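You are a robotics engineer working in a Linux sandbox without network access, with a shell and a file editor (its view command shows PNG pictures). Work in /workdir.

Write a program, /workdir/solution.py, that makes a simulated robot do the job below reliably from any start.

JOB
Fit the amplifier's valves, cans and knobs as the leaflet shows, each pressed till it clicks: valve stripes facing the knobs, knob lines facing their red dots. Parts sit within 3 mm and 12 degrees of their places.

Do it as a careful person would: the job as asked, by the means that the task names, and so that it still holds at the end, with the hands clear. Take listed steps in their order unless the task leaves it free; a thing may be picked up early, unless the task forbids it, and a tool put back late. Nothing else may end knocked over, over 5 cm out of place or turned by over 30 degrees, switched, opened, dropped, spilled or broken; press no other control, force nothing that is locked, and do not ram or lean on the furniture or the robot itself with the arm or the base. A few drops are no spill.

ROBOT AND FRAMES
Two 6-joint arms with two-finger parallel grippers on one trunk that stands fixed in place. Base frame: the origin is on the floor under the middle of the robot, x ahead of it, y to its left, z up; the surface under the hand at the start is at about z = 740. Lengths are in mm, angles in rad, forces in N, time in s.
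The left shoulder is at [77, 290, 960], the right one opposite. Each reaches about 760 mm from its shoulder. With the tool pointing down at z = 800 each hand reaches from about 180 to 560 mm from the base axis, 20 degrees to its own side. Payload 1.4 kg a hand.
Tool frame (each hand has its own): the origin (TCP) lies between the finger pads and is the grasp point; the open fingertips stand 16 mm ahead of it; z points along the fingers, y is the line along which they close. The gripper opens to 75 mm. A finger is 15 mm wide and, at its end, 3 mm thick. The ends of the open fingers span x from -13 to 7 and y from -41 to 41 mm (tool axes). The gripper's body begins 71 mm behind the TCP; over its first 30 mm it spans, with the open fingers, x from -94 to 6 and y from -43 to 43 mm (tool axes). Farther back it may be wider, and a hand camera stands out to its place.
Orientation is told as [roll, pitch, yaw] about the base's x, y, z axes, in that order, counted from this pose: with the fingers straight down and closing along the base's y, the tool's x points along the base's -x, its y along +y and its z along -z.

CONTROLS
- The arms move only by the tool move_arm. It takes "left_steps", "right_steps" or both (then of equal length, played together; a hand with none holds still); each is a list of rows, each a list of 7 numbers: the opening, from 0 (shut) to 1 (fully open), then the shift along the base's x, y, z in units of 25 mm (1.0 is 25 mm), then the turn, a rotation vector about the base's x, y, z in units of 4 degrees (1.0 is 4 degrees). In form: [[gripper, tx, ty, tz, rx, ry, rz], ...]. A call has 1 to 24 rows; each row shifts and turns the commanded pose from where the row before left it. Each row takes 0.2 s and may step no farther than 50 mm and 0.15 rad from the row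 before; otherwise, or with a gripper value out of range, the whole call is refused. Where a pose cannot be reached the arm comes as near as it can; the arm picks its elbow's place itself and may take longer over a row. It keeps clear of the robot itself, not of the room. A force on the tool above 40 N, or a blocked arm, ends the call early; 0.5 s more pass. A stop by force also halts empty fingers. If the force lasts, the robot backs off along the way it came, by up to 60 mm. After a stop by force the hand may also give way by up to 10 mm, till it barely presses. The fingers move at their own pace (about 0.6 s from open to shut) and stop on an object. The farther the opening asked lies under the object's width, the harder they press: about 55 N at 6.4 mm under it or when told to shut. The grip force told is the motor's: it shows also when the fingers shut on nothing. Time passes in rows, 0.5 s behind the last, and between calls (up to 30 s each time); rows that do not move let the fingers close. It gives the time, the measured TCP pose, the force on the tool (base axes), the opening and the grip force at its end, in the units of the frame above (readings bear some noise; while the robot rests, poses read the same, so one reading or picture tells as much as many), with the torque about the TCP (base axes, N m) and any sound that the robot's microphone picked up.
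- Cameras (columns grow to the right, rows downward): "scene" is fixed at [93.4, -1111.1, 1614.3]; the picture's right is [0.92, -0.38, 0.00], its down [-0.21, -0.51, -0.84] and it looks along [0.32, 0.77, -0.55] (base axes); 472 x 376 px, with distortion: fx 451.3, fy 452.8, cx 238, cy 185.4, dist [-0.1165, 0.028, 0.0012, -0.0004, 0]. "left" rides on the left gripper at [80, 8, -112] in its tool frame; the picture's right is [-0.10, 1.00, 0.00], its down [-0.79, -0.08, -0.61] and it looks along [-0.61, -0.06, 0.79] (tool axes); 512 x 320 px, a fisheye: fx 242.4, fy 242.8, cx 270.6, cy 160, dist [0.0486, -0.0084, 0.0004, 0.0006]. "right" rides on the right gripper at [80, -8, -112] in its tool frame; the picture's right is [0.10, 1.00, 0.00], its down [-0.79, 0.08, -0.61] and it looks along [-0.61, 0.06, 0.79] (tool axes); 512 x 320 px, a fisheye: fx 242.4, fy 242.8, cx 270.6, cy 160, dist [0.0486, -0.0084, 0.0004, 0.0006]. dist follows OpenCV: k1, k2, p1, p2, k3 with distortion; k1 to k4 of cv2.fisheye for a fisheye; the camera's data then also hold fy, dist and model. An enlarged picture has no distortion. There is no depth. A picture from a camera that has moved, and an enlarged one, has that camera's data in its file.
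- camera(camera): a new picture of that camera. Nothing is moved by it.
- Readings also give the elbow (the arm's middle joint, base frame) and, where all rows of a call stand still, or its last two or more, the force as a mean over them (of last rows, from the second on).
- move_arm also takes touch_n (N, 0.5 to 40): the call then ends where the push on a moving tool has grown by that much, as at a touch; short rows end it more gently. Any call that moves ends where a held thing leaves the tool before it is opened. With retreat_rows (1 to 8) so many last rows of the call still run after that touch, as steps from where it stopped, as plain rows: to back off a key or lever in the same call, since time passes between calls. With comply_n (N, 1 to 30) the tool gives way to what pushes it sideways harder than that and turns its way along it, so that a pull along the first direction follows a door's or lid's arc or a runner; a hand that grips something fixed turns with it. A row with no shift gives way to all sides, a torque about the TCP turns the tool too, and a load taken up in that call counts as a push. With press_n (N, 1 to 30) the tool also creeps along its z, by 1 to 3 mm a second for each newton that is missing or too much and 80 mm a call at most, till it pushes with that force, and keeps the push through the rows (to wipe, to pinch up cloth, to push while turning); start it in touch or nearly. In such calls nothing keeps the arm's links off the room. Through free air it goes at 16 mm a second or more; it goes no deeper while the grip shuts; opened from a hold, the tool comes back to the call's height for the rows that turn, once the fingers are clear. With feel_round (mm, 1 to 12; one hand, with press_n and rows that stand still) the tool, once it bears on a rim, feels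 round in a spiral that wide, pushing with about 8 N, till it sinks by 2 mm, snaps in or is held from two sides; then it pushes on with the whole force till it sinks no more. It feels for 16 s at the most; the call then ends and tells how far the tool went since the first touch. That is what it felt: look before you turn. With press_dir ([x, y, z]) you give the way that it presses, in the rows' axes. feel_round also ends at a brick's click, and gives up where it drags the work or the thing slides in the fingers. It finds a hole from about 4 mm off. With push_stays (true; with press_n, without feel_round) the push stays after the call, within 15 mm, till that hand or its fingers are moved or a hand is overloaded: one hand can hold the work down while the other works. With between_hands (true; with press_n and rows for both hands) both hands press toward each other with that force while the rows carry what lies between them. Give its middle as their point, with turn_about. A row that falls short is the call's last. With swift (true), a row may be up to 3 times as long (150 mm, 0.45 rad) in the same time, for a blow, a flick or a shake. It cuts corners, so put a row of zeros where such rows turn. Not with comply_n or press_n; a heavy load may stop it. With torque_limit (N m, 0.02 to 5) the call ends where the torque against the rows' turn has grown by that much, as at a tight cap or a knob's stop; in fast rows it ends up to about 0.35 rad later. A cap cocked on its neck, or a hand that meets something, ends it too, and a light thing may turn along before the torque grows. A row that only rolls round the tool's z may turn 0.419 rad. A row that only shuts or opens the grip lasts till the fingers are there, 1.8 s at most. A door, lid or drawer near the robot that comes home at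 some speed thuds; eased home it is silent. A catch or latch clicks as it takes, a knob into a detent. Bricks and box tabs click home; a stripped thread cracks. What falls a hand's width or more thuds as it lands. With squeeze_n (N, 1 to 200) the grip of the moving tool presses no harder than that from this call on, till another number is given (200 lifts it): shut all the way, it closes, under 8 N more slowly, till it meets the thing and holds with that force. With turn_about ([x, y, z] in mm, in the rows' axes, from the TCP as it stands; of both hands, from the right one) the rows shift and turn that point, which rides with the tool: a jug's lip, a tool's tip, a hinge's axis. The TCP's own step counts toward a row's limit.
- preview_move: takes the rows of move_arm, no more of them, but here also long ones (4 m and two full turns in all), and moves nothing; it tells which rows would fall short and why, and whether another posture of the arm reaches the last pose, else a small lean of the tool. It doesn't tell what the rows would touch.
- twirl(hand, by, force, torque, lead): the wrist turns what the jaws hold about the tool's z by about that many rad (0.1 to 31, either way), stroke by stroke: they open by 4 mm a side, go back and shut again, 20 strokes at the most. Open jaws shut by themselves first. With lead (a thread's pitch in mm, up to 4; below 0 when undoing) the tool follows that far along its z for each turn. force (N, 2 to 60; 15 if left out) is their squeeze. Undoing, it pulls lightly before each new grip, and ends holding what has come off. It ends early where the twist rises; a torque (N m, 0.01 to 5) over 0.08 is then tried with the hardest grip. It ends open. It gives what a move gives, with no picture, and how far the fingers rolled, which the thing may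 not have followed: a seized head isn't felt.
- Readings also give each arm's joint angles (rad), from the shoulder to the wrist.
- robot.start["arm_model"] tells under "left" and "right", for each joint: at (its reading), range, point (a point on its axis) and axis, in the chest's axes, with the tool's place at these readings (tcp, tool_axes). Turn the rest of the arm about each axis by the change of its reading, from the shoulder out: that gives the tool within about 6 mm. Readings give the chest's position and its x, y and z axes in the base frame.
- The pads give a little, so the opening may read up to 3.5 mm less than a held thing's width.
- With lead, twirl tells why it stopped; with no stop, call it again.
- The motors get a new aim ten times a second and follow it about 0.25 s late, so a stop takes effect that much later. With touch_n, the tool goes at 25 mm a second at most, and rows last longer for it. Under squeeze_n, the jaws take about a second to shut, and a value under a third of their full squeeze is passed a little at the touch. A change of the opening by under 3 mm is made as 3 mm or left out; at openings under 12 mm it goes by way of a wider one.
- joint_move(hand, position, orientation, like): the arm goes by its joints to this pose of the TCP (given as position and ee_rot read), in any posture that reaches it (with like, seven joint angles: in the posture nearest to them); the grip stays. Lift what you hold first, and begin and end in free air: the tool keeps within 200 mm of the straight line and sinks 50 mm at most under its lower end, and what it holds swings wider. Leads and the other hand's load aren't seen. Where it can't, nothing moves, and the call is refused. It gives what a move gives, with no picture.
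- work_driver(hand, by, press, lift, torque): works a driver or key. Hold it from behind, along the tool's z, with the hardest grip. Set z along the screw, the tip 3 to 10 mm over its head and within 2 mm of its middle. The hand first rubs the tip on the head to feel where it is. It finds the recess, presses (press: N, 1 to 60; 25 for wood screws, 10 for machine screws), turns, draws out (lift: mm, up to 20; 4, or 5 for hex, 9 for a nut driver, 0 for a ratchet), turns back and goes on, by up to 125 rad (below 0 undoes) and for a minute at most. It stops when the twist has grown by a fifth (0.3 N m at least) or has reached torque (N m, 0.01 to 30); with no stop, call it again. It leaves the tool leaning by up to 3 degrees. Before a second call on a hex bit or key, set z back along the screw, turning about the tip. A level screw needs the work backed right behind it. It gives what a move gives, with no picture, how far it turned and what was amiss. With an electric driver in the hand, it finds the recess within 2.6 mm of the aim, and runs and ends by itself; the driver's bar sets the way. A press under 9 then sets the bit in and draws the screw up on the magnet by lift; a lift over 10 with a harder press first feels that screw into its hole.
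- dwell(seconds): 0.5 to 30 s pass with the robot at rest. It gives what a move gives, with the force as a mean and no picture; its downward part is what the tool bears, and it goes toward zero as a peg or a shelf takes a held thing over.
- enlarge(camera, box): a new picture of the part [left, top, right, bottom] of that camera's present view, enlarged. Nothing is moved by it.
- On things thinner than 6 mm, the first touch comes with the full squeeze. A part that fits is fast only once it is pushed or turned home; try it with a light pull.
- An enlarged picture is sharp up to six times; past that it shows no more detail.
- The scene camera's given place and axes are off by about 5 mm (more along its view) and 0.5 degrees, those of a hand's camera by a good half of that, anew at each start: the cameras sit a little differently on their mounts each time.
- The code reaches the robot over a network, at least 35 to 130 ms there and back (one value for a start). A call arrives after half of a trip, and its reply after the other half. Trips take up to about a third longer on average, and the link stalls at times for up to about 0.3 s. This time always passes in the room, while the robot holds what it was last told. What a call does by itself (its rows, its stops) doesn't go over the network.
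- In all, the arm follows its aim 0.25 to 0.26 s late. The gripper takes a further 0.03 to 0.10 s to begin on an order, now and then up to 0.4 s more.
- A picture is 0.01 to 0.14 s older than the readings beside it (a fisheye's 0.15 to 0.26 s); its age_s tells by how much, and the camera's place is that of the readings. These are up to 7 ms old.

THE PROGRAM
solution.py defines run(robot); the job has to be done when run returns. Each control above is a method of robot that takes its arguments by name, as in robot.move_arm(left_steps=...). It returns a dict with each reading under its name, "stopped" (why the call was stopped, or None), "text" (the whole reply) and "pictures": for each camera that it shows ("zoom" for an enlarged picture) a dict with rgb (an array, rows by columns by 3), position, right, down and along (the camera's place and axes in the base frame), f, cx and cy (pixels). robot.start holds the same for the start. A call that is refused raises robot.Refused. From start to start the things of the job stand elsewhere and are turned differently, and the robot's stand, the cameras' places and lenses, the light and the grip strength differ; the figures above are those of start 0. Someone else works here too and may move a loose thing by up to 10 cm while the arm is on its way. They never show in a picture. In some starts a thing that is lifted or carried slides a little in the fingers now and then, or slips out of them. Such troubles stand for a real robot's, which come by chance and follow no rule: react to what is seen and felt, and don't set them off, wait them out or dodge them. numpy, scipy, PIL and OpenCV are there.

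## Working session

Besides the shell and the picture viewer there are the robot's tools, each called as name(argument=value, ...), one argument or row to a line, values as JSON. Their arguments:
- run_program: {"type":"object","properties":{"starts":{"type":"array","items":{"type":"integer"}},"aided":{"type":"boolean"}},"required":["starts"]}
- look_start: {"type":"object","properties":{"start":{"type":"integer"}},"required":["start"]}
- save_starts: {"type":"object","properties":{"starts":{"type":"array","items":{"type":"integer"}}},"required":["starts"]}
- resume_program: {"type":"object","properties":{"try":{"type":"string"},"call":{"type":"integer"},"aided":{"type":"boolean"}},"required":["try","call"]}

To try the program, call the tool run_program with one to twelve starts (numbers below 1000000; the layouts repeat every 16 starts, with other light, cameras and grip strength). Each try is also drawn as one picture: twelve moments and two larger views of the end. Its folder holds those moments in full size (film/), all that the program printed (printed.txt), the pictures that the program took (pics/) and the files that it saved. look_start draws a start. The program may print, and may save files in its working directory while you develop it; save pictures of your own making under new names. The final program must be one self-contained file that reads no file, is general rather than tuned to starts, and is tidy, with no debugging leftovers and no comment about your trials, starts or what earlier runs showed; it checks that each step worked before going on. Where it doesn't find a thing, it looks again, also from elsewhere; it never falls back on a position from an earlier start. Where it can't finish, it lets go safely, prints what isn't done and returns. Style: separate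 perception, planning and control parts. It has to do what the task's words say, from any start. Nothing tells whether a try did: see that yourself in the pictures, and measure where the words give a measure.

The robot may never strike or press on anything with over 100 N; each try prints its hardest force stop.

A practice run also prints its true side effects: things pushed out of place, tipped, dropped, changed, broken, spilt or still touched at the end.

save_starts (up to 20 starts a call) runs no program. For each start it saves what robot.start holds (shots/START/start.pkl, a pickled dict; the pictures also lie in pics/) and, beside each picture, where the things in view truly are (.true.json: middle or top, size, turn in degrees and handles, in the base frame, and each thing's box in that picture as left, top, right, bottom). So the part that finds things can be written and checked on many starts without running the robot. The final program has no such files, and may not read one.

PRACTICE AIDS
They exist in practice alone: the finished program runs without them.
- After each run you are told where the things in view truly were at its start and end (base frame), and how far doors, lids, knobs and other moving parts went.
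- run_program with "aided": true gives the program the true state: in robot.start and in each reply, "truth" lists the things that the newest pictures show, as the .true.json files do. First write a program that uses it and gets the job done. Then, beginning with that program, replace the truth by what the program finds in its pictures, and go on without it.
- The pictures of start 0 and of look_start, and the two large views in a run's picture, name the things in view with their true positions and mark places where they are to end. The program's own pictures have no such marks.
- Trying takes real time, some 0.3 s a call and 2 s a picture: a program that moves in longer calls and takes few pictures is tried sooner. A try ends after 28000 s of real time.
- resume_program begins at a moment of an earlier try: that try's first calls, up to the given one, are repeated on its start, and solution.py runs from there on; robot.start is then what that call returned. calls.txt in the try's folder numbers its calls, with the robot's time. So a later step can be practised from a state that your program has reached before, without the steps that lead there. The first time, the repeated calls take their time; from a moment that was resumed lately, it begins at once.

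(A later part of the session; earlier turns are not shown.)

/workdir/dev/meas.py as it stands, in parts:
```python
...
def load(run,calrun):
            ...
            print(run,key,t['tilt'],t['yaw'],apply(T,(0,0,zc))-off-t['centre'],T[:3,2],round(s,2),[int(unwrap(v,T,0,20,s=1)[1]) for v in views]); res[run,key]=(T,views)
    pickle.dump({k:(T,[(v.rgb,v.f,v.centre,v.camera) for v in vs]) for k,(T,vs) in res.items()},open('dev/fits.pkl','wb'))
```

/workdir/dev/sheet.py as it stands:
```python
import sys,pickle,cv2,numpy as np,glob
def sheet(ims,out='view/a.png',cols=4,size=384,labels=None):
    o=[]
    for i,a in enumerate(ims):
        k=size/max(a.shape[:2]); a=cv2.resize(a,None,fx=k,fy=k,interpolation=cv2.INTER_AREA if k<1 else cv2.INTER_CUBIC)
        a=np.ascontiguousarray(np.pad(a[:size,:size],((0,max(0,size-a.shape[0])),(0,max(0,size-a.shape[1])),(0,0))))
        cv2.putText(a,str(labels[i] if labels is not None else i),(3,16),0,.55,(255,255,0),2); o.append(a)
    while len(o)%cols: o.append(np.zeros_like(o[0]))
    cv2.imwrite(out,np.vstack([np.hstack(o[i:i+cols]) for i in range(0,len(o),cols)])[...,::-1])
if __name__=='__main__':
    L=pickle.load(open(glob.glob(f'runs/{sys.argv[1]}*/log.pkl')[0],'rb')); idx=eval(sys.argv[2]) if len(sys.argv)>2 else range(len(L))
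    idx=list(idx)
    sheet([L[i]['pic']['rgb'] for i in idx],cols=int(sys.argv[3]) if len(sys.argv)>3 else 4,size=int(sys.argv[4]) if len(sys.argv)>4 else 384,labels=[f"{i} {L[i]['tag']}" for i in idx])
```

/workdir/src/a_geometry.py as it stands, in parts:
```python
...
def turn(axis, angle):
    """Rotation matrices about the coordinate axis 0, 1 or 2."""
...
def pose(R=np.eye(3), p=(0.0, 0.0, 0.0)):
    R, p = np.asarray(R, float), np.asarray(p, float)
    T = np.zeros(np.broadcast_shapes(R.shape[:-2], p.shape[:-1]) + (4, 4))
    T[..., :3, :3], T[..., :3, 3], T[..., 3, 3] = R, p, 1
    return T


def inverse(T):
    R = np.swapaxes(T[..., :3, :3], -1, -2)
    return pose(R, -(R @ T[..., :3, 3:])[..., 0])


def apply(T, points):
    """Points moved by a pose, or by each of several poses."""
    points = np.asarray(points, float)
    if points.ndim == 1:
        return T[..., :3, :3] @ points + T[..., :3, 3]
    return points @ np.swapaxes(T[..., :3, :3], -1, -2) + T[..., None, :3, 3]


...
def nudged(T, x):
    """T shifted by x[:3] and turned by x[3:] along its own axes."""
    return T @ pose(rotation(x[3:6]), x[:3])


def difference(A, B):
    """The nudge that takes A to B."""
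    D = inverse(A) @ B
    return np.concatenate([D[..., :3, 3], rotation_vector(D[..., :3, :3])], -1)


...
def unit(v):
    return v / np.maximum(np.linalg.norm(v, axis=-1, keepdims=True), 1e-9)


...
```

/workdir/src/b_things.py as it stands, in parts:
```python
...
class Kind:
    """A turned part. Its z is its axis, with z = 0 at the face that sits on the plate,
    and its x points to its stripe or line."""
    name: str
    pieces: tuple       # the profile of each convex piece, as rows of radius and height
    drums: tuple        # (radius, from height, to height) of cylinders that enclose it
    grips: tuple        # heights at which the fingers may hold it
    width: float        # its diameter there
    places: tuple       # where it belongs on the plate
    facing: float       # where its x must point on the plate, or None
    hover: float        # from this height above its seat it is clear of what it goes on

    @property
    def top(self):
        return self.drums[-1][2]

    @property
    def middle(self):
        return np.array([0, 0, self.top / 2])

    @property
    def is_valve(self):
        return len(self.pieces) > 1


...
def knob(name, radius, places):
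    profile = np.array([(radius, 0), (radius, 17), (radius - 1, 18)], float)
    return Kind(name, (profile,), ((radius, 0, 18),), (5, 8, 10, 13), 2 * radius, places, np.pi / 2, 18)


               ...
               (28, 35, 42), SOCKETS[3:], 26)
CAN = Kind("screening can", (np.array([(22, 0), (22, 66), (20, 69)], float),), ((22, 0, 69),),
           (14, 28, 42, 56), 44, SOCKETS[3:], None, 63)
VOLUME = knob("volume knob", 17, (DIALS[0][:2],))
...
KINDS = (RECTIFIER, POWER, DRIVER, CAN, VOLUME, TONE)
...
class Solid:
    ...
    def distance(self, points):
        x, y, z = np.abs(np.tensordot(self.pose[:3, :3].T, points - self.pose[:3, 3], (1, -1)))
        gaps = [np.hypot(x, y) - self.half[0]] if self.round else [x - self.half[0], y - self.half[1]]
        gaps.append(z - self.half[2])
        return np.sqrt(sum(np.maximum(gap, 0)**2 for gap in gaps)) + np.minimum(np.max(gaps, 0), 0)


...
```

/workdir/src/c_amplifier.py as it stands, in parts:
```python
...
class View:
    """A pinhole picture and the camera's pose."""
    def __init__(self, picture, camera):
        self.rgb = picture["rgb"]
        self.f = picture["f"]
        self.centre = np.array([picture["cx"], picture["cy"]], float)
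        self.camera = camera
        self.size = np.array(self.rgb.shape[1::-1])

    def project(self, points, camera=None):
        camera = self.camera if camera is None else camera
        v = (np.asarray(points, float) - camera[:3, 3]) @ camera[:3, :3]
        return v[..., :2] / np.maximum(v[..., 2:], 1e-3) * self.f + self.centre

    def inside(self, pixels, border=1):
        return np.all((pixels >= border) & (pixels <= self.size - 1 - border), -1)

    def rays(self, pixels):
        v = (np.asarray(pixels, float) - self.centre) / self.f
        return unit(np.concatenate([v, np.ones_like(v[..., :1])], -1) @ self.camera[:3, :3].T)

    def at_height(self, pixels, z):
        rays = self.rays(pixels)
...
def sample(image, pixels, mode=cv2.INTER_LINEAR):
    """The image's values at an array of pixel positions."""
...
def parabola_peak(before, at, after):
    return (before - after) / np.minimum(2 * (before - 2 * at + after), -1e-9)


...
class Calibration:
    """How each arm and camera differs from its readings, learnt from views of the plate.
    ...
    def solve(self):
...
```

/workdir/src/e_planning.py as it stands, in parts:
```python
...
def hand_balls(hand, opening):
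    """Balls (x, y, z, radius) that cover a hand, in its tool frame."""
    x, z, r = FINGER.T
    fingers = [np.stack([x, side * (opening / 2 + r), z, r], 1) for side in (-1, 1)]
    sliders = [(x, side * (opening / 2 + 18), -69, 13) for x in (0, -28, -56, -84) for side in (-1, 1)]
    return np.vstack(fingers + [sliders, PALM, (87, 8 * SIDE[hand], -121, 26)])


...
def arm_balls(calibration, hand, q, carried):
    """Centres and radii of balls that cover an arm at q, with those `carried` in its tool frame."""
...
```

run_program(
  starts=[11,6],
  aided=true,
)

```text
start 11: the program ran to its end; ended at 822 s after 433 calls; force stops 0; side effects: none; picture: runs/015_start11/film.png
truly, at the start (base frame, mm): valve amplifier middle [510.0, 17.0, 796.0], turned -4.0 degrees; rectifier valve middle [595.0, 186.0, 793.0], turned -55.0 degrees; power valve middle [595.0, 254.0, 794.0], turned -110.0 degrees; power valve middle [592.0, -308.0, 794.0], turned -40.0 degrees; driver valve middle [525.0, 254.0, 781.0], turned -75.0 degrees; driver valve middle [483.0, -397.0, 755.0], turned -3.0 degrees; screening can middle [525.0, 186.0, 792.0], turned -90.0 degrees; screening can middle [608.0, -219.0, 780.0], turned -84.0 degrees; tone knob middle [435.0, 169.0, 767.0], turned -70.0 degrees; volume knob middle [537.0, -217.0, 767.0], turned 83.0 degrees; tone knob middle [423.0, -321.0, 767.0], turned -23.0 degrees; valve board middle [525.0, 220.0, 749.0], turned -90.0 degrees; knob board middle [522.0, -274.0, 749.0], turned -90.0 degrees
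truly, at the end (base frame, mm): valve amplifier middle [510.0, 17.0, 796.0], turned -4.0 degrees; rectifier valve middle [538.0, 92.0, 814.0], turned 157.0 degrees; power valve middle [278.0, -66.0, 755.0], turned -59.0 degrees; power valve middle [592.0, -308.0, 794.0], turned -40.0 degrees; driver valve middle [449.0, 19.0, 815.0], turned 107.0 degrees; driver valve middle [483.0, -397.0, 755.0], turned -3.0 degrees; screening can middle [412.0, 27.0, 816.0], turned -103.0 degrees; screening can middle [608.0, -219.0, 780.0], turned -84.0 degrees; tone knob middle [423.0, -47.0, 804.0], turned -1.0 degrees; volume knob middle [537.0, -217.0, 767.0], turned 83.0 degrees; tone knob middle [423.0, -321.0, 767.0], turned -23.0 degrees; knob board middle [522.0, -274.0, 749.0], turned -90.0 degrees; valve board middle [525.0, 220.0, 749.0], turned -90.0 degrees; amplifier leaflet middle [801.0, -48.0, 873.0], turned -88.0 degrees

start 6: the program ran to its end; ended at 5 s after 3 calls; force stops 0; side effects: none; picture: runs/015_start6/film.png
truly, at the start (base frame, mm): valve amplifier middle [523.0, -87.0, 796.0], turned -90.0 degrees; rectifier valve middle [602.0, 140.0, 793.0], turned -63.0 degrees; power valve middle [626.0, 313.0, 755.0], turned -18.0 degrees; power valve middle [596.0, -370.0, 794.0], turned -35.0 degrees; driver valve middle [542.0, 217.0, 781.0], turned -83.0 degrees; driver valve middle [526.0, -376.0, 781.0], turned -125.0 degrees; screening can middle [512.0, 137.0, 780.0], turned -24.0 degrees; screening can middle [456.0, -345.0, 780.0], turned 19.0 degrees; tone knob middle [479.0, 204.0, 767.0], turned 142.0 degrees; volume knob middle [575.0, -290.0, 767.0], turned -71.0 degrees; tone knob middle [433.0, -405.0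, 767.0], turned -27.0 degrees; knob board middle [523.0, -342.0, 749.0], turned -85.0 degrees
truly, at the end (base frame, mm): valve amplifier middle [523.0, -87.0, 796.0], turned -90.0 degrees; rectifier valve middle [602.0, 140.0, 793.0], turned -63.0 degrees; power valve middle [626.0, 313.0, 755.0], turned -18.0 degrees; power valve middle [596.0, -370.0, 794.0], turned -35.0 degrees; driver valve middle [542.0, 217.0, 781.0], turned -83.0 degrees; driver valve middle [526.0, -376.0, 781.0], turned -125.0 degrees; screening can middle [512.0, 137.0, 780.0], turned -24.0 degrees; screening can middle [456.0, -345.0, 780.0], turned 19.0 degrees; tone knob middle [479.0, 204.0, 767.0], turned 142.0 degrees; volume knob middle [575.0, -290.0, 767.0], turned -71.0 degrees; tone knob middle [433.0, -405.0, 767.0], turned -27.0 degrees; valve board middle [537.0, 184.0, 749.0], turned -98.0 degrees; knob board middle [523.0, -342.0, 749.0], turned -85.0 degrees
```

```bash
cd /workdir; cat runs/015_start11/out.txt;  cat runs/015_start6/out.txt
```

```text
left cal [(64, 9.4, 2.02), (58, 5.0, 0.96), (53, 4.5, 0.62), (53, 0.3, 0.11), (59, 1.2, 0.26), (59, 0.5, 0.13), (53, 0.3, 0.06)]
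== rectifier valve 31 117 (np.float64(1.3591972163366282), (np.int64(6), np.int64(58)))
rectifier valve fit [-1.65 -1.29  0.82  0.    0.   -0.  ] 0.33
pre-grip True [-0.61 -0.37  0.08 -0.06  0.07  0.13]
grip 38.0 59.1 [-0.03 -0.5  -0.14  0.22 -0.01 -0.11]
lifted 38.0
sight (12, 1.3, 0.19)
(0, 0, 0) [-0.1 -0.1 15.7  0. ] [ 1.5  3.6 12.7  0.1] 
    [ 1.6  2.4 11.7  0.7 -0.3  0.1] F [-1.  1.  5.] 38.0 []
(1.5, 0, 0) [ 1.5 -0.  15.4 -0. ] [ 2.3  3.8 12.9 -0. ] 
    [ 3.1  2.7 11.9  0.6 -0.3 -0.1] F [-1.  1.  5.] 38.0 []
(-1.5, 0, 0) [-0.7  0.1 15.1  0.1] [-0.5  2.3 12.8 -0.1] 
    [ 0.1  1.  11.8  0.6 -0.2  0. ] F [-0.  0.  5.] 38.0 []
(0, 1.5, 0) [ 0.3  1.5 16.7 -0.4] [ 0.7  2.8 12.5 -0.1] 
    [ 0.1  2.7 11.8  0.3 -0.2  0.1] F [ 1. -1.  5.] 38.0 []
(0, -1.5, 0) [-0.6 -2.4 13.9 -0.1] [ 0.2 -1.8 10.7 -0.2] 
    [-0.2 -3.4 -0.4 -0.5  0.1 -0. ] F [ 3. -1.  0.] 38.0 []
(3, 0, 0) [ 2.7 -0.3 15.2  0. ] [ 4.8  1.7 12.6 -0. ] 
    [ 3.8  1.3 11.7  0.4 -0.3  0.1] F [-2.  0.  4.] 38.0 []
(0, -3, 0) [ 1.1 -4.3 16.5  0.1] [-0.6 -2.4  9.2 -0.1] 
    [-0.7 -3.1  0.4 -0.1  0.   0.1] F [ 3. -1.  1.] 38.0 []
(0, 0, 8) [-0.5 -1.8 14.9  7.9] [-0.2 -2.4  7.7  8. ] 
    [-0.1 -3.3 -0.6 -0.7  0.1  8.1] F [-0.  0.  1.] 38.0 []
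(0, 0, -15) [ -0.4   0.   16.  -14.9] [ -0.2  -1.6   9.3 -15.1] 
    [ -0.3  -2.1   8.4  -0.1  -0.1 -15. ] F [-1.  0.  5.] 38.0 []
(0, 0, 0) [-0.1  0.1 15.1  0.1] [-0.2  2.4 12.7  0.1] 
    [ 0.5  1.8 11.7  0.6 -0.1  0. ] F [ 1. -0.  5.] 38.0 []
F6 [ 0.2  1.5 12.   0.5 -0.1  0.2] F [ 1. -0.  3.] 38.0 []
F9 [-0.   1.4 12.1  0.3 -0.1  0.2] F [-1.  1.  3.] 38.0 []
F12 [-0.5  1.5 12.   0.5  0.   0.2] F [-2.  1.  3.] 38.0 []
F15 [-0.3  1.4 12.   0.5  0.   0.2] F [-1.  1.  3.] 38.0 []
F18 [-0.9  1.7 12.   0.4 -0.1  0.2] F [-2.  1.  2.] 38.0 []
F21 [-0.1  1.4 12.   0.6 -0.1 -0. ] F [-1.  1.  2.] 38.0 []
F24 [ 1.1  1.  12.   0.5  0.   0.1] F [-2.  1.  2.] 38.0 []
F27 [ 0.2  1.4 12.   0.4 -0.1  0. ] F [-1.  0.  2.] 38.0 []
F30 [ 0.   1.4 11.9  0.4 -0.1  0. ] F [-1.  1.  2.] 38.0 []
the left arm: stopped in row 12 (left hand): the arm was blocked; the commanded pose is now the measured one
relaxed [ 1.5  5.2 13.   1.3 -0.3  0.3] F [-1. -1. -1.] 38.0 []
[{'name': 'rectifier valve', 'centre': [538.0, 92.0, 814.0], 'size': [39.0, 39.0, 98.0], 'yaw': 158.0, 'tilt': 84, 'foot_top_z': [784.0, 843.0]}] [513.99  78.87 830.  ]
== power valve 135 15 (np.float64(1.3386025565467023), (np.int64(21), np.int64(13)))
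power valve fit [ 1.24 -0.33  1.29  0.   -0.   -0.  ] 0.43
pre-grip True [-0.69 -0.27  0.04 -0.12 -0.02 -0.12]
grip 27.6 59.2 [ 0.04  0.02 -0.08  0.25  0.06  0.12]
lifted 27.6
sight (13, 1.0, 0.14)
(0, 0, 0) [ 0.4 -0.1 16.2  0.1] [ 0.3  0.8 12.8  0. ] 
    [ 0.3  0.2 12.   0.2 -0.1 -0. ] F [ 1. -3.  6.] 27.6 []
F6 [ 0.4  0.  12.3  0.2  0.1 -0.1] F [-2.  2.  3.] 27.6 []
F9 [ 0.   0.3 12.3  0.2 -0.  -0.1] F [ 1. -2.  3.] 27.6 []
F12 [-0.3  0.5 12.3  0.2  0.1 -0.1] F [ 0. -1.  3.] 27.6 []
F15 [-0.3  0.5 12.3  0.2  0.1 -0.1] F [ 0. -1.  2.] 27.6 []
F18 [ 0.8 -0.  12.6  0.3  0.2 -0.3] F [ 0. -1.  3.] 27.6 []
F21 [ 0.2  0.1 12.3  0.4  0.1 -0.2] F [ 1. -2.  3.] 27.6 []
F24 [ 0.2 -0.1 12.3  0.3  0.2 -0.3] F [ 1. -1.  3.] 27.6 []
F27 [ 0.1  0.  12.3  0.3  0.2 -0.1] F [-1.  1.  2.] 27.6 []
F30 [ 0.5 -0.2 12.3  0.2  0.3 -0.1] F [ 0. -0.  3.] 27.6 []
F33 [ 0.5 -0.2 12.3  0.2  0.3 -0.2] F [ 1. -1.  3.] 27.6 []
F36 [ 0.   0.  12.2  0.3  0.2 -0.3] F [ 0. -2.  3.] 27.6 []
relaxed [-0.5  0.9 13.   0.5  0.4 -0.3] F [-0. -2.  1.] 27.6 []
[{'name': 'power valve', 'centre': [592.0, -308.0, 794.0], 'size': [30.0, 30.0, 100.0], 'yaw': -40.0, 'tilt': 0, 'foot_top_z': [744.0, 844.0]}] [401.46  20.29 831.  ]
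== driver valve 184 18 (np.float64(1.200961197828259), (np.int64(6), np.int64(35)))
driver valve fit [ 0.55 -1.89  0.79 -0.01 -0.    0.  ] 0.43
pre-grip True [ 0.02  0.13 -0.34 -0.12 -0.08  0.12]
grip 26.9 59.1 [-0.34 -0.37  0.3  -0.06  0.19  0.02]
lifted 26.9
sight (26, 0.6, 0.14)
(0, 0, 0) [ 0.2  1.  14.6 -0.2] [-0.3  2.4 14.4  0.1] 
    [ 0.8  1.  13.9  0.5 -0.3  0. ] F [ 4. -3.  7.] 26.9 []
F6 [-0.1  1.3 14.1  0.  -0.   0.1] F [-4.  3.  2.] 26.9 []
F9 [-0.   1.2 14.1  0.   0.1  0. ] F [-4.  3.  2.] 26.9 []
F12 [-0.3  1.4 14.1  0.  -0.   0. ] F [-4.  3.  2.] 26.9 []
F15 [-0.1  1.1 14.1  0.1  0.  -0.1] F [-0.  1.  2.] 26.9 []
F18 [-0.1  1.  14.1  0.1  0.  -0.1] F [-2.  2.  1.] 26.9 []
F21 [ 0.   1.1 14.1  0.   0.1 -0.1] F [-4.  3.  2.] 26.9 []
F24 [-0.3  1.2 14.1  0.3  0.1 -0.1] F [-4.  2.  2.] 26.9 []
F27 [-0.4  1.3 14.2  0.2  0.2 -0.1] F [ 0. -0.  3.] 26.9 []
F30 [-0.6  1.4 14.1  0.2  0.2 -0.1] F [ 2. -1.  4.] 26.9 []
the left arm: stopped in row 14 (left hand): the arm was blocked; the commanded pose is now the measured one
relaxed [ 0.1  1.8 14.2  0.3  0.3 -0.2] F [-1.  1. -0.] 26.9 []
[{'name': 'driver valve', 'centre': [474.0, 14.0, 832.0], 'size': [30.0, 30.0, 74.0], 'yaw': -4.0, 'tilt': 0, 'foot_top_z': [795.0, 869.0]}] [469.17  13.95 818.  ]
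== screening can 191 41 (np.float64(1.2819891931855778), (np.int64(5), np.int64(58)))
screening can fit [-0.45 -1.25  0.53 -0.02 -0.    0.  ] 0.22
pre-grip True [ 0.26 -0.54 -0.36 -0.01  0.1   0.08]
grip 41.6 58.7 [-1.06  0.27 -0.45 -0.01  0.11 -0.01]
lifted 41.6
sight (18, 0.4, 0.1)
(0, 0, 0) [-0.1 -0.3 12.5  0.2] [-0.1  0.   9.4  0.2] 
    [ 0.2 -0.8  8.2 -0.   0.  -0.3] F [-0.  0.  5.] 41.6 []
(1.5, 0, 0) [ 1.5 -0.1 11.2 -0. ] [ 1.4  0.2  9.2 -0. ] 
    [ 1.7 -2.4  7.6 -0.4 -0.2 -0.2] F [-2.  2.  5.] 41.6 []
(-1.5, 0, 0) [-1.9 -0.2 12.1  0.2] [-1.4  0.7 10.1 -0.1] 
    [-2.1  0.2  9.5  0.1  0.1  0.1] F [-2.  1.  5.] 41.6 []
(0, 1.5, 0) [ 0.6 -0.7 12.  -0. ] [ 0.6  1.6 10.2  0.2] 
    [ 0.6  0.4  9.6  0.1 -0.1 -0.2] F [-1.  1.  6.] 41.6 []
(0, -1.5, 0) [ 0.2 -1.8 12.3 -0.3] [0.5 0.3 8.9 0.1] 
    [ 2.3 -2.5  7.6 -0.  -0.4 -0.2] F [ 0. -1.  5.] 41.6 []
(3, 0, 0) [ 2.9 -0.3 12.6  0. ] [ 2.6  0.3 10.3  0. ] 
    [ 2.3 -0.2  9.5 -0.   0.   0. ] F [-2.  1.  5.] 41.6 []
(0, -3, 0) [-0.  -2.9 12.6 -0.2] [ 1.2 -2.4  8.7 -0.3] 
    [ 1.7 -3.3  7.6  0.2 -0.3 -0.2] F [ 2. -1.  6.] 41.6 []
(0, 0, 0) [-0.1  0.1 13.  -0.1] [ 0.4  0.3  8.9 -0.1] 
    [ 2.2 -2.2  7.5 -0.3 -0.5 -0.3] F [-2.  2.  5.] 41.6 []
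F6 [ 1.8 -2.6  7.7 -0.6 -0.3 -0.1] F [-3.  2.  3.] 41.6 []
F9 [ 1.4 -2.4  7.9 -0.5 -0.3 -0.4] F [ 1. -1.  4.] 41.6 []
F12 [ 1.6 -2.2  7.8 -0.5 -0.2 -0.3] F [-0. -0.  3.] 41.6 []
F15 [ 2.  -2.4  7.8 -0.4 -0.3 -0.2] F [ 0. -1.  3.] 41.6 []
F18 [ 1.2 -2.6  7.6 -0.5 -0.2 -0.3] F [-3.  2.  3.] 41.6 []
F21 [ 1.4 -2.5  7.6 -0.4 -0.2 -0.3] F [ 2. -1.  4.] 41.6 []
F24 [ 1.8 -2.4  7.6 -0.3 -0.1 -0.3] F [ 1. -1.  3.] 41.6 []
F27 [ 1.5 -1.8  7.5 -0.1 -0.2 -0.3] F [-0. -0.  4.] 41.6 []
F30 [ 1.2 -2.   7.5 -0.3 -0.2 -0.4] F [ 0. -1.  3.] 41.6 []
the left arm: stopped in row 14 (left hand): the arm was blocked; the commanded pose is now the measured one
relaxed [ 1.9 -0.5  8.1  0.2 -0.1 -0.2] F [-0. -1. -0.] 41.6 []
[{'name': 'screening can', 'centre': [412.0, 27.0, 816.0], 'size': [44.0, 44.0, 69.0], 'yaw': -103.0, 'tilt': 90, 'foot_top_z': [789.0, 843.0]}] [469.62  14.04 829.5 ]
== tone knob 50 1 (np.float64(2.685020023589373), (np.int64(21), np.int64(82)))
tone knob fit [ 0.18  0.96 -2.17 -0.   -0.02 -0.  ] 0.51
pre-grip True [-0.49 -0.32  0.22  0.01 -0.1  -0.08]
grip 23.7 58.5 [ 0.15  0.45  0.02 -0.02  0.11 -0.01]
lifted 23.7
sight (28, 0.4, 0.22)
(0, 0, 0) [-0.3  0.  15.6 -0.2] [-0.8 -0.3  8.9 -0.2] 
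    [ 0.1  0.5  0.3  0.3 -0.   0.1] F [ 1. -1.  3.] 23.7 []
(1.5, 0, 0) [ 1.6  0.3 13.4  0.1] [ 1.1 -0.9  8.9  0.2] 
    [-0.   1.4  0.2  0.4  0.3  0.1] F [-0.  1.  2.] 23.7 []
(-1.5, 0, 0) [-1.3  0.4 12.6  0.1] [-2.8 -0.3 10.8 -0.1] 
    [-1.   1.5  0.1  0.3 -0.3  0.1] F [ 2. -2.  2.] 23.7 []
(0, 1.5, 0) [-0.   1.5 15.1  0.1] [-0.5  1.7  8.5  0.1] 
    [-0.3  1.5  0.1  0.1 -0.   0.1] F [0. 1. 1.] 23.7 []
(0, -1.5, 0) [-0.7 -2.2 16.7  0.1] [-0.9 -1.7 10.4  0.2] 
    [ 0.3  0.3  0.2  0.4 -0.   0.1] F [ 4. -5.  3.] 23.7 []
(3, 0, 0) [ 3.1 -0.1 13.5 -0. ] [ 3.9 -0.2 10.8 -0.1] 
    [ 4.3  0.3  9.9 -0.1 -0.1 -0.2] F [-2.  2.  5.] 23.7 []
(0, -3, 0) [ 0.8 -4.  14.9  0.3] [ 0.4 -3.5 11.  -0.3] 
    [ 0.2 -2.9 10.2 -0.1 -0.1 -0.3] F [ 1. -2.  5.] 23.7 []
(0, 0, 8) [ 0.6 -1.2 15.5  7.9] [-0.6  0.9  6.7  7.7] 
    [ 0.   1.4  0.2  0.4 -0.   7.8] F [0. 0. 2.] 23.5 []
(0, 0, -15) [ -0.3   0.   14.6 -15. ] [ -0.7  -0.1   8.9 -14.9] 
    [ -0.4   0.8   0.3   0.    0.2 -15. ] F [-1.  2.  1.] 23.5 []
(0, 0, 0) [ 0.4  0.5 15.3  0. ] [ 0.5 -0.1  7.9  0.1] 
    [0.1 0.5 0.  0.3 0.1 0.2] F [ 2. -2.  2.] 23.5 []
F6 [ 0.1  0.3 -0.2 -0.2  0.   0. ] F [-2.  3.  2.] 23.5 []
F9 [-0.   0.2  0.1 -0.3 -0.1 -0.1] F [-3.  3.  2.] 23.5 []
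F12 [-0.   0.3  0.1 -0.2 -0.3 -0.2] F [-0.  1.  2.] 23.5 []
F15 [ 0.4 -0.2  0.  -0.3 -0.3 -0.2] F [ 0. -1.  2.] 23.5 []
F18 [ 0.5 -0.  -0.1 -0.3 -0.3 -0.2] F [-2.  3.  1.] 23.5 []
F21 [ 0.5  0.1 -0.2 -0.3 -0.3 -0.2] F [-2.  3.  2.] 23.5 []
F24 [-0.   0.2 -0.2 -0.5 -0.2 -0.2] F [ 1. -2.  3.] 23.5 []
F27 [ 0.   0.3 -1.5 -0.3 -0.4 -0.3] F [-3.  4.  2.] 23.5 ['heard: snap']
F30 [ 0.4  0.2 -1.6 -0.3 -0.3 -0.3] F [-3.  4.  1.] 23.5 []
F33 [-0.7  0.6 -1.4 -0.4 -0.2 -0.3] F [ 1. -1.  2.] 23.5 []
the left arm: stopped in row 12 (left hand): the arm was blocked; the commanded pose is now the measured one
relaxed [-0.2  0.1 -1.3 -0.7 -0.6 -0.3] F [-1.  3. -1.] 23.5 []
[{'name': 'tone knob', 'centre': [423.0, -47.0, 804.0], 'size': [25.0, 25.0, 18.0], 'yaw': -1.0, 'tilt': 0, 'foot_top_z': [795.0, 813.0]}] [423.35 -46.83 804.  ]
Traceback (most recent call last):
  File "/workdir/dev/exp.py", line 83, in run
    try: fn(x)
         ~~^^^
  File "solution.py", line 31, in main
    S=which(x.robot); x.park('right'); x.calibrate('left'); x.world(S); h='left'
                                       ~~~~~~~~~~~^^^^^^^^
  File "/workdir/dev/exp.py", line 52, in calibrate
    for v in s.views(h,s.cal.amplifier[:3,3],130,(170,260),n,'amp'): out.append(s.sight(v))
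             ~~~~~~~^^^^^^^^^^^^^^^^^^^^^^^^^^^^^^^^^^^^^^^^^^^^^^^
  File "/workdir/dev/exp.py", line 37, in views
    k=np.argmin(cost); used.append(d[k]); qs.append(q[k]); s.go(h,q[k],2); yield s.look(h,P,r,tag)
ValueError: attempt to get argmin of an empty sequence
```

```bash
cd /workdir
cat > src/d_parts.py <<'E'
# ======================================================================================
# Perception: fitting a part's outline and mark to pictures
# ======================================================================================

def hidden(eyes, points, solids, balls):
    """Whether the sight line from each eye to each point is cut by a solid or a ball."""
    eyes, points = np.broadcast_arrays(eyes, points)
    length = np.linalg.norm(eyes - points, axis=-1, keepdims=True)
    back = (eyes - points) / length
    cut = np.zeros(length.shape[:-1], bool)
    samples = points[..., None, :] + back[..., None, :] * np.minimum(np.arange(4, 200, 5), length)[..., None]
    for solid in solids:
        cut |= solid.distance(samples).min(-1) < 0
    if balls is not None:
        centres, radii = balls
        along = np.clip(back @ centres.T - np.sum(back * points, -1, keepdims=True), 0, length)
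        square = np.sum(points**2, -1, keepdims=True) + np.sum(centres**2, -1) - 2 * points @ centres.T \
            - 2 * along * (back @ centres.T - np.sum(back * points, -1, keepdims=True)) + along**2
        cut |= np.any((square < (radii + 1.5)**2) & (along < length - 45), -1)
    return cut


CIRCLE = np.stack([np.cos(np.arange(72) * 5 * DEG), np.sin(np.arange(72) * 5 * DEG), np.zeros(72)], 1)


def lathe(profile):
    return (profile[:, 0, None, None] * CIRCLE + profile[:, 1, None, None] * UP).reshape(-1, 3)


def hull_points(view, T, points, spacing):
    """Evenly spaced points on the outline of a convex body, and their outward normals in the picture."""
    pixels = view.project(apply(T, points))
    ring = cv2.convexHull(pixels.astype(np.float32), returnPoints=False)[:, 0]
    ring = np.append(ring, ring[0])
    along = np.concatenate([[0], np.cumsum(np.linalg.norm(np.diff(points[ring], axis=0), axis=1))])
    marks = np.arange(spacing / 2, along[-1], spacing)
    side = np.searchsorted(along, marks) - 1
    tangent = unit(pixels[ring[side + 1]] - pixels[ring[side]])
    return np.stack([np.interp(marks, along, column) for column in points[ring].T], 1), tangent[:, ::-1] * [1, -1]


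def contour(kind, T, view, spacing=2.0):
    """Where edges of a part should show: points in its frame, normals in the picture, and how much each counts."""
    eye = apply(inverse(T), view.camera[:3, 3])
    lines = [hull_points(view, T, lathe(profile), spacing) for profile in kind.pieces]
    trust = [np.ones(len(points)) for points, _ in lines]
    if kind.is_valve:
        base = kind.pieces[0][-1, 1]
        facing = lines[0][0][:, :2] @ unit(eye[:2])
        trust[0][(lines[0][0][:, 2] > base - 0.5) & (facing < 0)] = 0.3
        trust[0][(lines[0][0][:, 2] < 0.5) & (facing > 0) & (eye[2] < 0)] = 0
        trust[1] = 0.6 * (lines[1][0][:, 2] > base + 5)
    for radius, height, side in kind.rims:
        if (eye[2] - height) * side > 0.12 * np.hypot(*eye[:2]):
            lines.append(hull_points(view, T, radius * CIRCLE + height * UP, spacing))
            near = lines[-1][0][:, :2] @ unit(eye[:2]) > 0.3 * radius
            trust.append(0.7 * (near | (radius < kind.width / 2 - 4)))
    trust = np.concatenate(trust)
    return *(np.vstack(column)[trust > 0] for column in zip(*lines)), trust[trust > 0]


def edge_offsets(view, pixels, normals, scale, reach):
    """How far (mm) along each normal the nearest edge lies, and how sure that is."""
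    step = max(reach * scale / 4, 0.6)
    across = np.arange(-11, 12) * step
    beside = np.arange(-2, 3) * scale * 0.45
    grid = pixels[:, None, None] + normals[:, None, None] * across[:, None, None] \
        + (normals[:, ::-1] * [-1, 1])[:, None, None] * beside[:, None]
    profile = sample(view.blurred(max(0.8, 0.6 * step)), grid).mean(2)
    slope = np.linalg.norm(profile[:, 2:] - profile[:, :-2], axis=-1)
    before, at, after = slope[:, :-2], slope[:, 1:-1], slope[:, 2:]
    peak = (at >= before) & (at > after)
    offset = (across[2:-2] + step * parabola_peak(before, at, after) * peak) / scale
    weight = peak * at**2 / (at**2 + 0.15**2) * np.exp(-0.5 * (offset / reach)**2)
    total = weight.sum(1)
    return (weight * offset).sum(1) / (total + 1e-9), total / (total + 0.15), weight.max(1)


def fit_part(kind, T, views, solids, prior, reaches=(2, 1.4, 1, 0.7, 0.5, 0.35, 0.3)):
    """The pose near T at which the part's edges lie best on those in the views, and the share found.

    prior(T) gives weighted misses of what else is known about the pose.
    """
    steps = np.diag([1e-2] * 3 + [1e-4] * 3)
    for stage, reach in enumerate(reaches):
        if stage in (0, len(reaches) - 3):
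            lines = []
            for view in views:
                points, normals, trust = contour(kind, T, view)
                world = apply(T, points)
                seen = view.inside(view.project(world), 4) & ~hidden(view.camera[:3, 3], world, solids, view.balls)
                if seen.any():
                    lines.append((view, points[seen], normals[seen], trust[seen]))
        near = np.array([T] + [nudged(T, step) for step in steps])
        misses = np.array([prior(moved) for moved in near])
        J = (misses[1:] - misses[0]).T / steps.diagonal()
        H, b = J.T @ J + np.diag([1e-3] * 3 + [1, 1, 1e6]), -J.T @ misses[0]
        found = count = 0
        for view, points, normals, trust in lines:
            pixels = view.project(apply(near, points))
            scale = view.scale(apply(T, kind.middle))
            offset, sure, match = edge_offsets(view, pixels[0], normals, scale, reach)
            J = np.sum((pixels[1:] - pixels[0]) * normals, -1).T / steps.diagonal() / scale
            J[:, 5] = 0
            weight = sure * trust / (4 * reach**2)
            H, b = H + J.T @ (J * weight[:, None]), b + J.T @ (weight * offset)
            found, count = found + match @ trust, count + trust.sum()
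        T = nudged(T, np.linalg.solve(H, b))
    return T, found / max(count, 20)


def mark_profile(kind, T, view, solids):
    """How much lighter than its surroundings each degree of a part's round is, or NaN where unseen."""
    angles = np.arange(360) * DEG
    around = np.stack([np.cos(angles), np.sin(angles), np.zeros(360)], 1)
    if kind.is_valve:
        base = kind.pieces[0][-1, 1]
        patches = [(15.4 * around + z * UP, around) for z in np.linspace(3, base - 2, 8)]
        half = 7
    else:
        patches = [(r * around + kind.top * UP, np.tile(UP, (360, 1))) for r in np.linspace(0.45, 0.85, 8) * kind.width / 2]
        half = int(150 / kind.width)
    points = apply(T, np.array([p for p, _ in patches]))
    facing = np.sum(unit(view.camera[:3, 3] - points) * (np.array([n for _, n in patches]) @ T[:3, :3].T), -1)
    pixels = view.project(points)
    seen = (facing > 0.25) & view.inside(pixels, 2)
    seen[seen] = ~hidden(view.camera[:3, 3], points[seen], solids, view.balls)
    light = sample(view.blurred(0.8), pixels).min(-1)
    middle = ndimage.uniform_filter1d(light, 2 * half - 3, axis=1, mode="wrap")
    sides = [np.roll(ndimage.uniform_filter1d(light, 5, axis=1, mode="wrap"), k, 1) for k in (-half - 4, half + 4)]
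    contrast = middle - 0.5 * (sides[0] + sides[1]) - 0.4 * np.abs(sides[0] - sides[1])
    seen = ndimage.minimum_filter1d(seen, 2 * half, axis=1, mode="wrap")
    contrast = np.sort(np.where(seen, contrast, np.inf), 0)
    rows = seen.sum(0)
    return np.where(rows >= 3, contrast[np.maximum(rows - 1, 0) // 3, np.arange(360)], np.nan)


E
python3 - <<'E'
s=open('/workdir/src/c_amplifier.py').read()
s=s.replace('''        self.size = np.array(self.rgb.shape[1::-1])
''','''        self.size = np.array(self.rgb.shape[1::-1])
        self.balls = None
        self.blurs = {}

    def blurred(self, sigma):
        """The picture's logarithm, smoothed."""
        key = round(2 * np.log2(sigma / 0.8))
        if key not in self.blurs:
            self.blurs = {key: cv2.GaussianBlur(np.log(self.rgb + np.float32(12)), (0, 0), 0.8 * 2**(key / 2))}
        return self.blurs[key]

    def scale(self, point):
        """Pixels to the millimetre at a point."""
        return self.f / max(apply(inverse(self.camera), point)[2], 20)
''')
open('/workdir/src/c_amplifier.py','w').write(s)
s=open('/workdir/src/b_things.py').read()
s=s.replace('''    drums: tuple ''','''    rims: tuple         # (radius, height, 1 if seen from above or -1 if from below) of its other edges
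    drums: tuple ''')
s=s.replace("bulb),\n                ((10","bulb), ((15, base, 1), (15, 0, -1)),\n                ((10")
s=s.replace("(profile,), ((radius, 0, 18),), (5","(profile,), ((radius - 0.5, 17.7, 1), (radius, 0, -1), (4.5, 0, -1)), ((radius, 0, 18),),\n                (5")
s=s.replace("float),), ((22, 0, 69),),\n           (14","float),),\n           ((20, 69, 1), (8.5, 69, 1), (22, 0, -1)), ((22, 0, 69),), (14")
open('/workdir/src/b_things.py','w').write(s)
E
cat > dev/fitlib.py <<'E'
from lib import *
KN={k.name:k for k in KINDS}
def mkview(d):
    v=View.__new__(View); v.balls=None; v.blurs={}; v.__dict__.update(d); v.blurs={}; return v
def load2(run):
    D=pickle.load(open(f'/workdir/runs/{run}/log2.pkl','rb')); cal=Calibration(); cal.terms,cal.places=D['cal']; return cal,D['log']
def own_balls(cal,v):
    return arm_balls(cal,v.hand,v.q,hand_balls(v.hand,v.width))
def overlay(v,kind,T,solids=(),crop=None,im=None):
    im=(255*(v.rgb/255.)**.7).astype(np.uint8) if im is None else im; P,N,t=contour(kind,T,v); W=apply(T,P); hid=hidden(v.camera[:3,3],W,solids,v.balls); U=v.project(W)
    k=2; im=cv2.resize(im,None,fx=k,fy=k,interpolation=cv2.INTER_CUBIC)
    for p,h in zip(U,hid): cv2.circle(im,tuple(int(a) for a in ((p+.5)*k-.5)*16),24,(255,0,255) if h else (0,255,255),-1,cv2.LINE_AA,4)
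    m=apply(T,(15.5,0,10) if kind.is_valve else (kind.width/2-3,0,kind.top)); cv2.circle(im,tuple(int(a) for a in v.project(m)*k),5,(255,255,0),-1)
    if crop:
        c=np.clip((U.min(0)+U.max(0))/2*k,0,1023); r=int(np.ptp(U,axis=0).max()*k*.58); im=np.pad(im,((r,r),(r,r),(0,0)))[int(c[1]):int(c[1])+2*r,int(c[0]):int(c[0])+2*r]
    return im
E
cat > dev/t12.py <<'E'
from fitlib import *
F=pickle.load(open('dev/fits.pkl','rb')); ims=[]; lab=[]; res={}
for (run,key),(T,vs) in F.items():
    k=KN[key[0]]; views=[View(dict(rgb=a,f=f,cx=c[0],cy=c[1]),cam) for a,f,c,cam in vs]
    if len(views)<3: continue
    t=time.time(); T2,s=fit_part(k,T,views,[],lambda X:difference(T,X)/[5,5,5,.1,.1,1]); t=time.time()-t
    pr=np.array([mark_profile(k,T2,v,[]) for v in views]); pr=np.where(np.isnan(pr),-1,pr)
    print(run[:3],key,difference(T,T2)*[1,1,1,57,57,57],round(s,2),round(t,2),T2[2,3].round(1),np.degrees(np.arccos(T2[2,2])).round(1),pr.argmax(1),pr.max(1)); res[run,key]=(T2,views)
    T2=T2@pose(turn(2,pr.max(0).argmax()*DEG))
    ims.append(overlay(views[0],k,T2,crop=1)); lab.append(key[0][:4])
sheet(ims[:20],cols=5,size=360,labels=lab)
# residuals by region
for k in KINDS:
    R=[]
    for (run,key),(T,views) in res.items():
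        if key[0]!=k.name: continue
        for v in views:
            P,N,tr=contour(k,T,v,1.0); o,su,m=edge_offsets(v,v.project(apply(T,P)),N,v.scale(T[:3,3]),.5); R.append(np.c_[np.hypot(P[:,0],P[:,1]),P[:,2],o,m])
    R=np.vstack(R); R=R[R[:,3]>.3]; keys=np.c_[np.round(R[:,0]/2)*2,np.round(R[:,1]/6)*6]
    print(k.name,' '.join(f"r{a:.0f}z{b:.0f}:{np.median(R[(keys==(a,b)).all(1),2]):+.2f}" for a,b in sorted(set(map(tuple,keys)),key=lambda x:x[::-1]) if (keys==(a,b)).all(1).sum()>15))
E
python3 dev/t12.py
```

```text
006 ('rectifier valve', (648.0, 225.0, 759.0)) [-2.29  0.52 -0.23  0.41  0.62 -0.  ] 0.34 0.05 755.2 81.8 [277 285 192] [0.22 0.12 0.01]
006 ('power valve', (383.0, 405.0, 755.0)) [-0.45 -0.18  0.26  1.37 -0.38  0.01] 0.24 0.04 757.0 93.2 [148 175 188] [0.02 0.26 0.05]
006 ('driver valve', (525.0, 304.0, 781.0)) [-0.04  0.02  0.81 -0.06 -0.08 -0.  ] 0.44 0.04 761.3 0.8 [196 261 106] [ 1.15 -0.05 -0.05]
006 ('screening can', (525.0, 236.0, 792.0)) [ 0.1  -0.    0.2  -0.03 -0.27 -0.  ] 0.45 0.05 760.4 0.5 [319 286  18] [ 0. -0.  0.]
006 ('tone knob', (443.0, 240.0, 767.0)) [-0.61 -0.2   0.43 -1.25  2.8   0.03] 0.41 0.05 760.3 1.4 [324 333 337] [0.24 0.35 0.3 ]
006 ('power valve', (632.0, -310.0, 755.0)) [ 0.04 -0.13  0.   -0.29 -0.2   0.  ] 0.33 0.05 756.4 87.5 [164 194 102] [0.38 0.23 1.15]
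006 ('driver valve', (506.0, -365.0, 755.0)) [ 0.01  0.16  0.13  0.52  0.04 -0.01] 0.51 0.04 760.7 93.0 [190 197 141] [-0.01  0.3   0.03]
006 ('screening can', (525.0, -196.0, 792.0)) [ 0.48 -0.22 -0.84 -0.31 -0.66  0.  ] 0.4 0.05 760.3 0.1 [109 148 337] [0.01 0.   0.  ]
006 ('volume knob', (455.0, -196.0, 767.0)) [-0.67 -0.45  0.66 -1.76  3.14 -0.01] 0.38 0.04 759.0 0.6 [331 327 335] [0.57 0.53 0.45]
006 ('tone knob', (455.0, -264.0, 767.0)) [-0.07 -0.24  0.03 -0.49  0.73 -0.  ] 0.4 0.05 759.9 1.5 [54 48 61] [0.18 0.33 0.33]
007 ('rectifier valve', (660.0, 191.0, 759.0)) [-2.76 -0.25  0.17  1.52 -1.73  0.  ] 0.24 0.04 755.2 80.6 [267 272 185] [0.16 0.1  0.01]
007 ('power valve', (566.0, 256.0, 794.0)) [-0.04 -0.06  0.59  0.34 -0.14 -0.  ] 0.36 0.05 760.3 0.2 [ 98 153   0] [-0.07  0.28 -1.  ]
007 ('driver valve', (497.0, 270.0, 781.0)) [-0.36  0.17  1.11  0.57  0.71  0.  ] 0.36 0.04 761.4 0.7 [125 251 183] [-0.05 -0.    0.58]
007 ('screening can', (503.0, 193.0, 780.0)) [ 0.28  0.03  0.04  0.03 -0.42 -0.  ] 0.43 0.04 781.8 89.8 [0 0 0] [-1. -1. -1.]
007 ('driver valve', (503.0, -306.0, 781.0)) [-0.02 -0.05  0.19 -0.07 -0.16 -0.  ] 0.38 0.04 759.2 1.3 [162 194 272] [-0.03 -0.04  0.01]
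007 ('screening can', (688.0, -238.0, 762.0)) [ 1.29  1.11 -0.16  0.89 -0.95  0.  ] 0.3 0.04 765.4 92.5 [0 0 0] [-1. -1. -1.]
007 ('rectifier valve', (661.0, 197.0, 758.0)) [ 0.97  0.1  -0.51 -1.34 -1.55 -0.01] 0.25 0.04 758.9 90.1 [270 181 216] [-0.03  0.   -0.01]
007 ('power valve', (599.0, 402.0, 755.0)) [-0.    0.13  0.12  1.21 -1.35 -0.  ] 0.26 0.04 759.8 94.0 [103 175 184] [0.1  0.27 0.03]
007 ('driver valve', (487.0, 352.0, 755.0)) [ 0.03 -0.02 -0.23 -0.45  1.44  0.01] 0.48 0.04 757.8 92.7 [216 178 170] [-0.03  0.17  0.32]
007 ('screening can', (685.0, 258.0, 762.0)) [-0.1   0.11 -0.32 -0.29  0.62  0.  ] 0.14 0.05 769.4 98.0 [183 133   0] [ 0.    0.01 -1.  ]
007 ('driver valve', (494.0, -273.0, 781.0)) [-0.53  0.55  0.9   0.92  0.63  0.  ] 0.45 0.04 762.0 1.3 [136   0 136] [ 0.1  -1.    0.88]
007 ('screening can', (413.0, -205.0, 780.0)) [ 0.71  0.15 -0.34  0.13 -0.66 -0.  ] 0.53 0.04 782.5 89.7 [  0 182   0] [-1.  0. -1.]
007 ('tone knob', (372.0, -291.0, 752.0)) [-0.25  0.11 -0.84  0.71 -4.15 -0.04] 0.38 0.05 753.1 89.1 [0 0 0] [-1. -1. -1.]
rectifier valve r14z0:-0.05 r16z0:+0.19 r16z6:+0.30 r16z12:+0.26 r14z18:-0.09 r16z18:+0.12 r16z30:-0.00 r18z36:-0.02 r20z42:-0.00 r20z48:-0.00 r18z54:-0.04 r20z54:+0.04 r18z60:-0.04 r16z66:-0.13 r14z72:-0.05 r16z72:-0.20 r10z78:+0.08 r12z78:+0.07 r14z78:+0.10 r4z84:-0.04 r6z84:+0.08 r8z84:+0.08 r10z84:+0.02
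power valve r14z0:-0.06 r16z0:-0.07 r16z6:+0.10 r16z12:+0.10 r14z18:-0.05 r16z18:+0.01 r14z24:-0.00 r14z30:+0.00 r14z36:+0.00 r14z42:-0.04 r14z48:+0.01 r14z54:-0.01 r14z60:+0.01 r14z66:-0.03 r14z72:-0.01 r12z78:+0.04 r14z78:+0.03 r8z84:-0.00 r10z84:+0.10
driver valve r14z0:+0.03 r16z0:-0.11 r16z6:-0.07 r16z12:+0.01 r14z18:-0.02 r16z18:-0.02 r14z24:+0.11 r14z30:+0.13 r14z36:+0.08 r14z42:+0.04 r12z48:+0.06 r14z48:+0.10 r10z54:+0.10 r12z54:+0.10 r4z60:-0.22 r6z60:-0.14 r8z60:-0.02
screening can r22z0:-0.04 r22z6:-0.07 r22z12:-0.06 r22z18:-0.01 r22z24:-0.04 r22z30:-0.08 r22z36:-0.07 r22z42:-0.05 r22z48:-0.05 r22z54:-0.04 r22z60:-0.02 r20z66:+0.30 r22z66:-0.05 r8z72:+0.11 r20z72:+0.07
volume knob r16z0:-0.08 r16z6:-0.07 r16z12:-0.07 r16z18:-0.08
tone knob r4z0:-0.06 r12z0:-0.12 r12z6:-0.05 r12z12:-0.07 r12z18:-0.06
```

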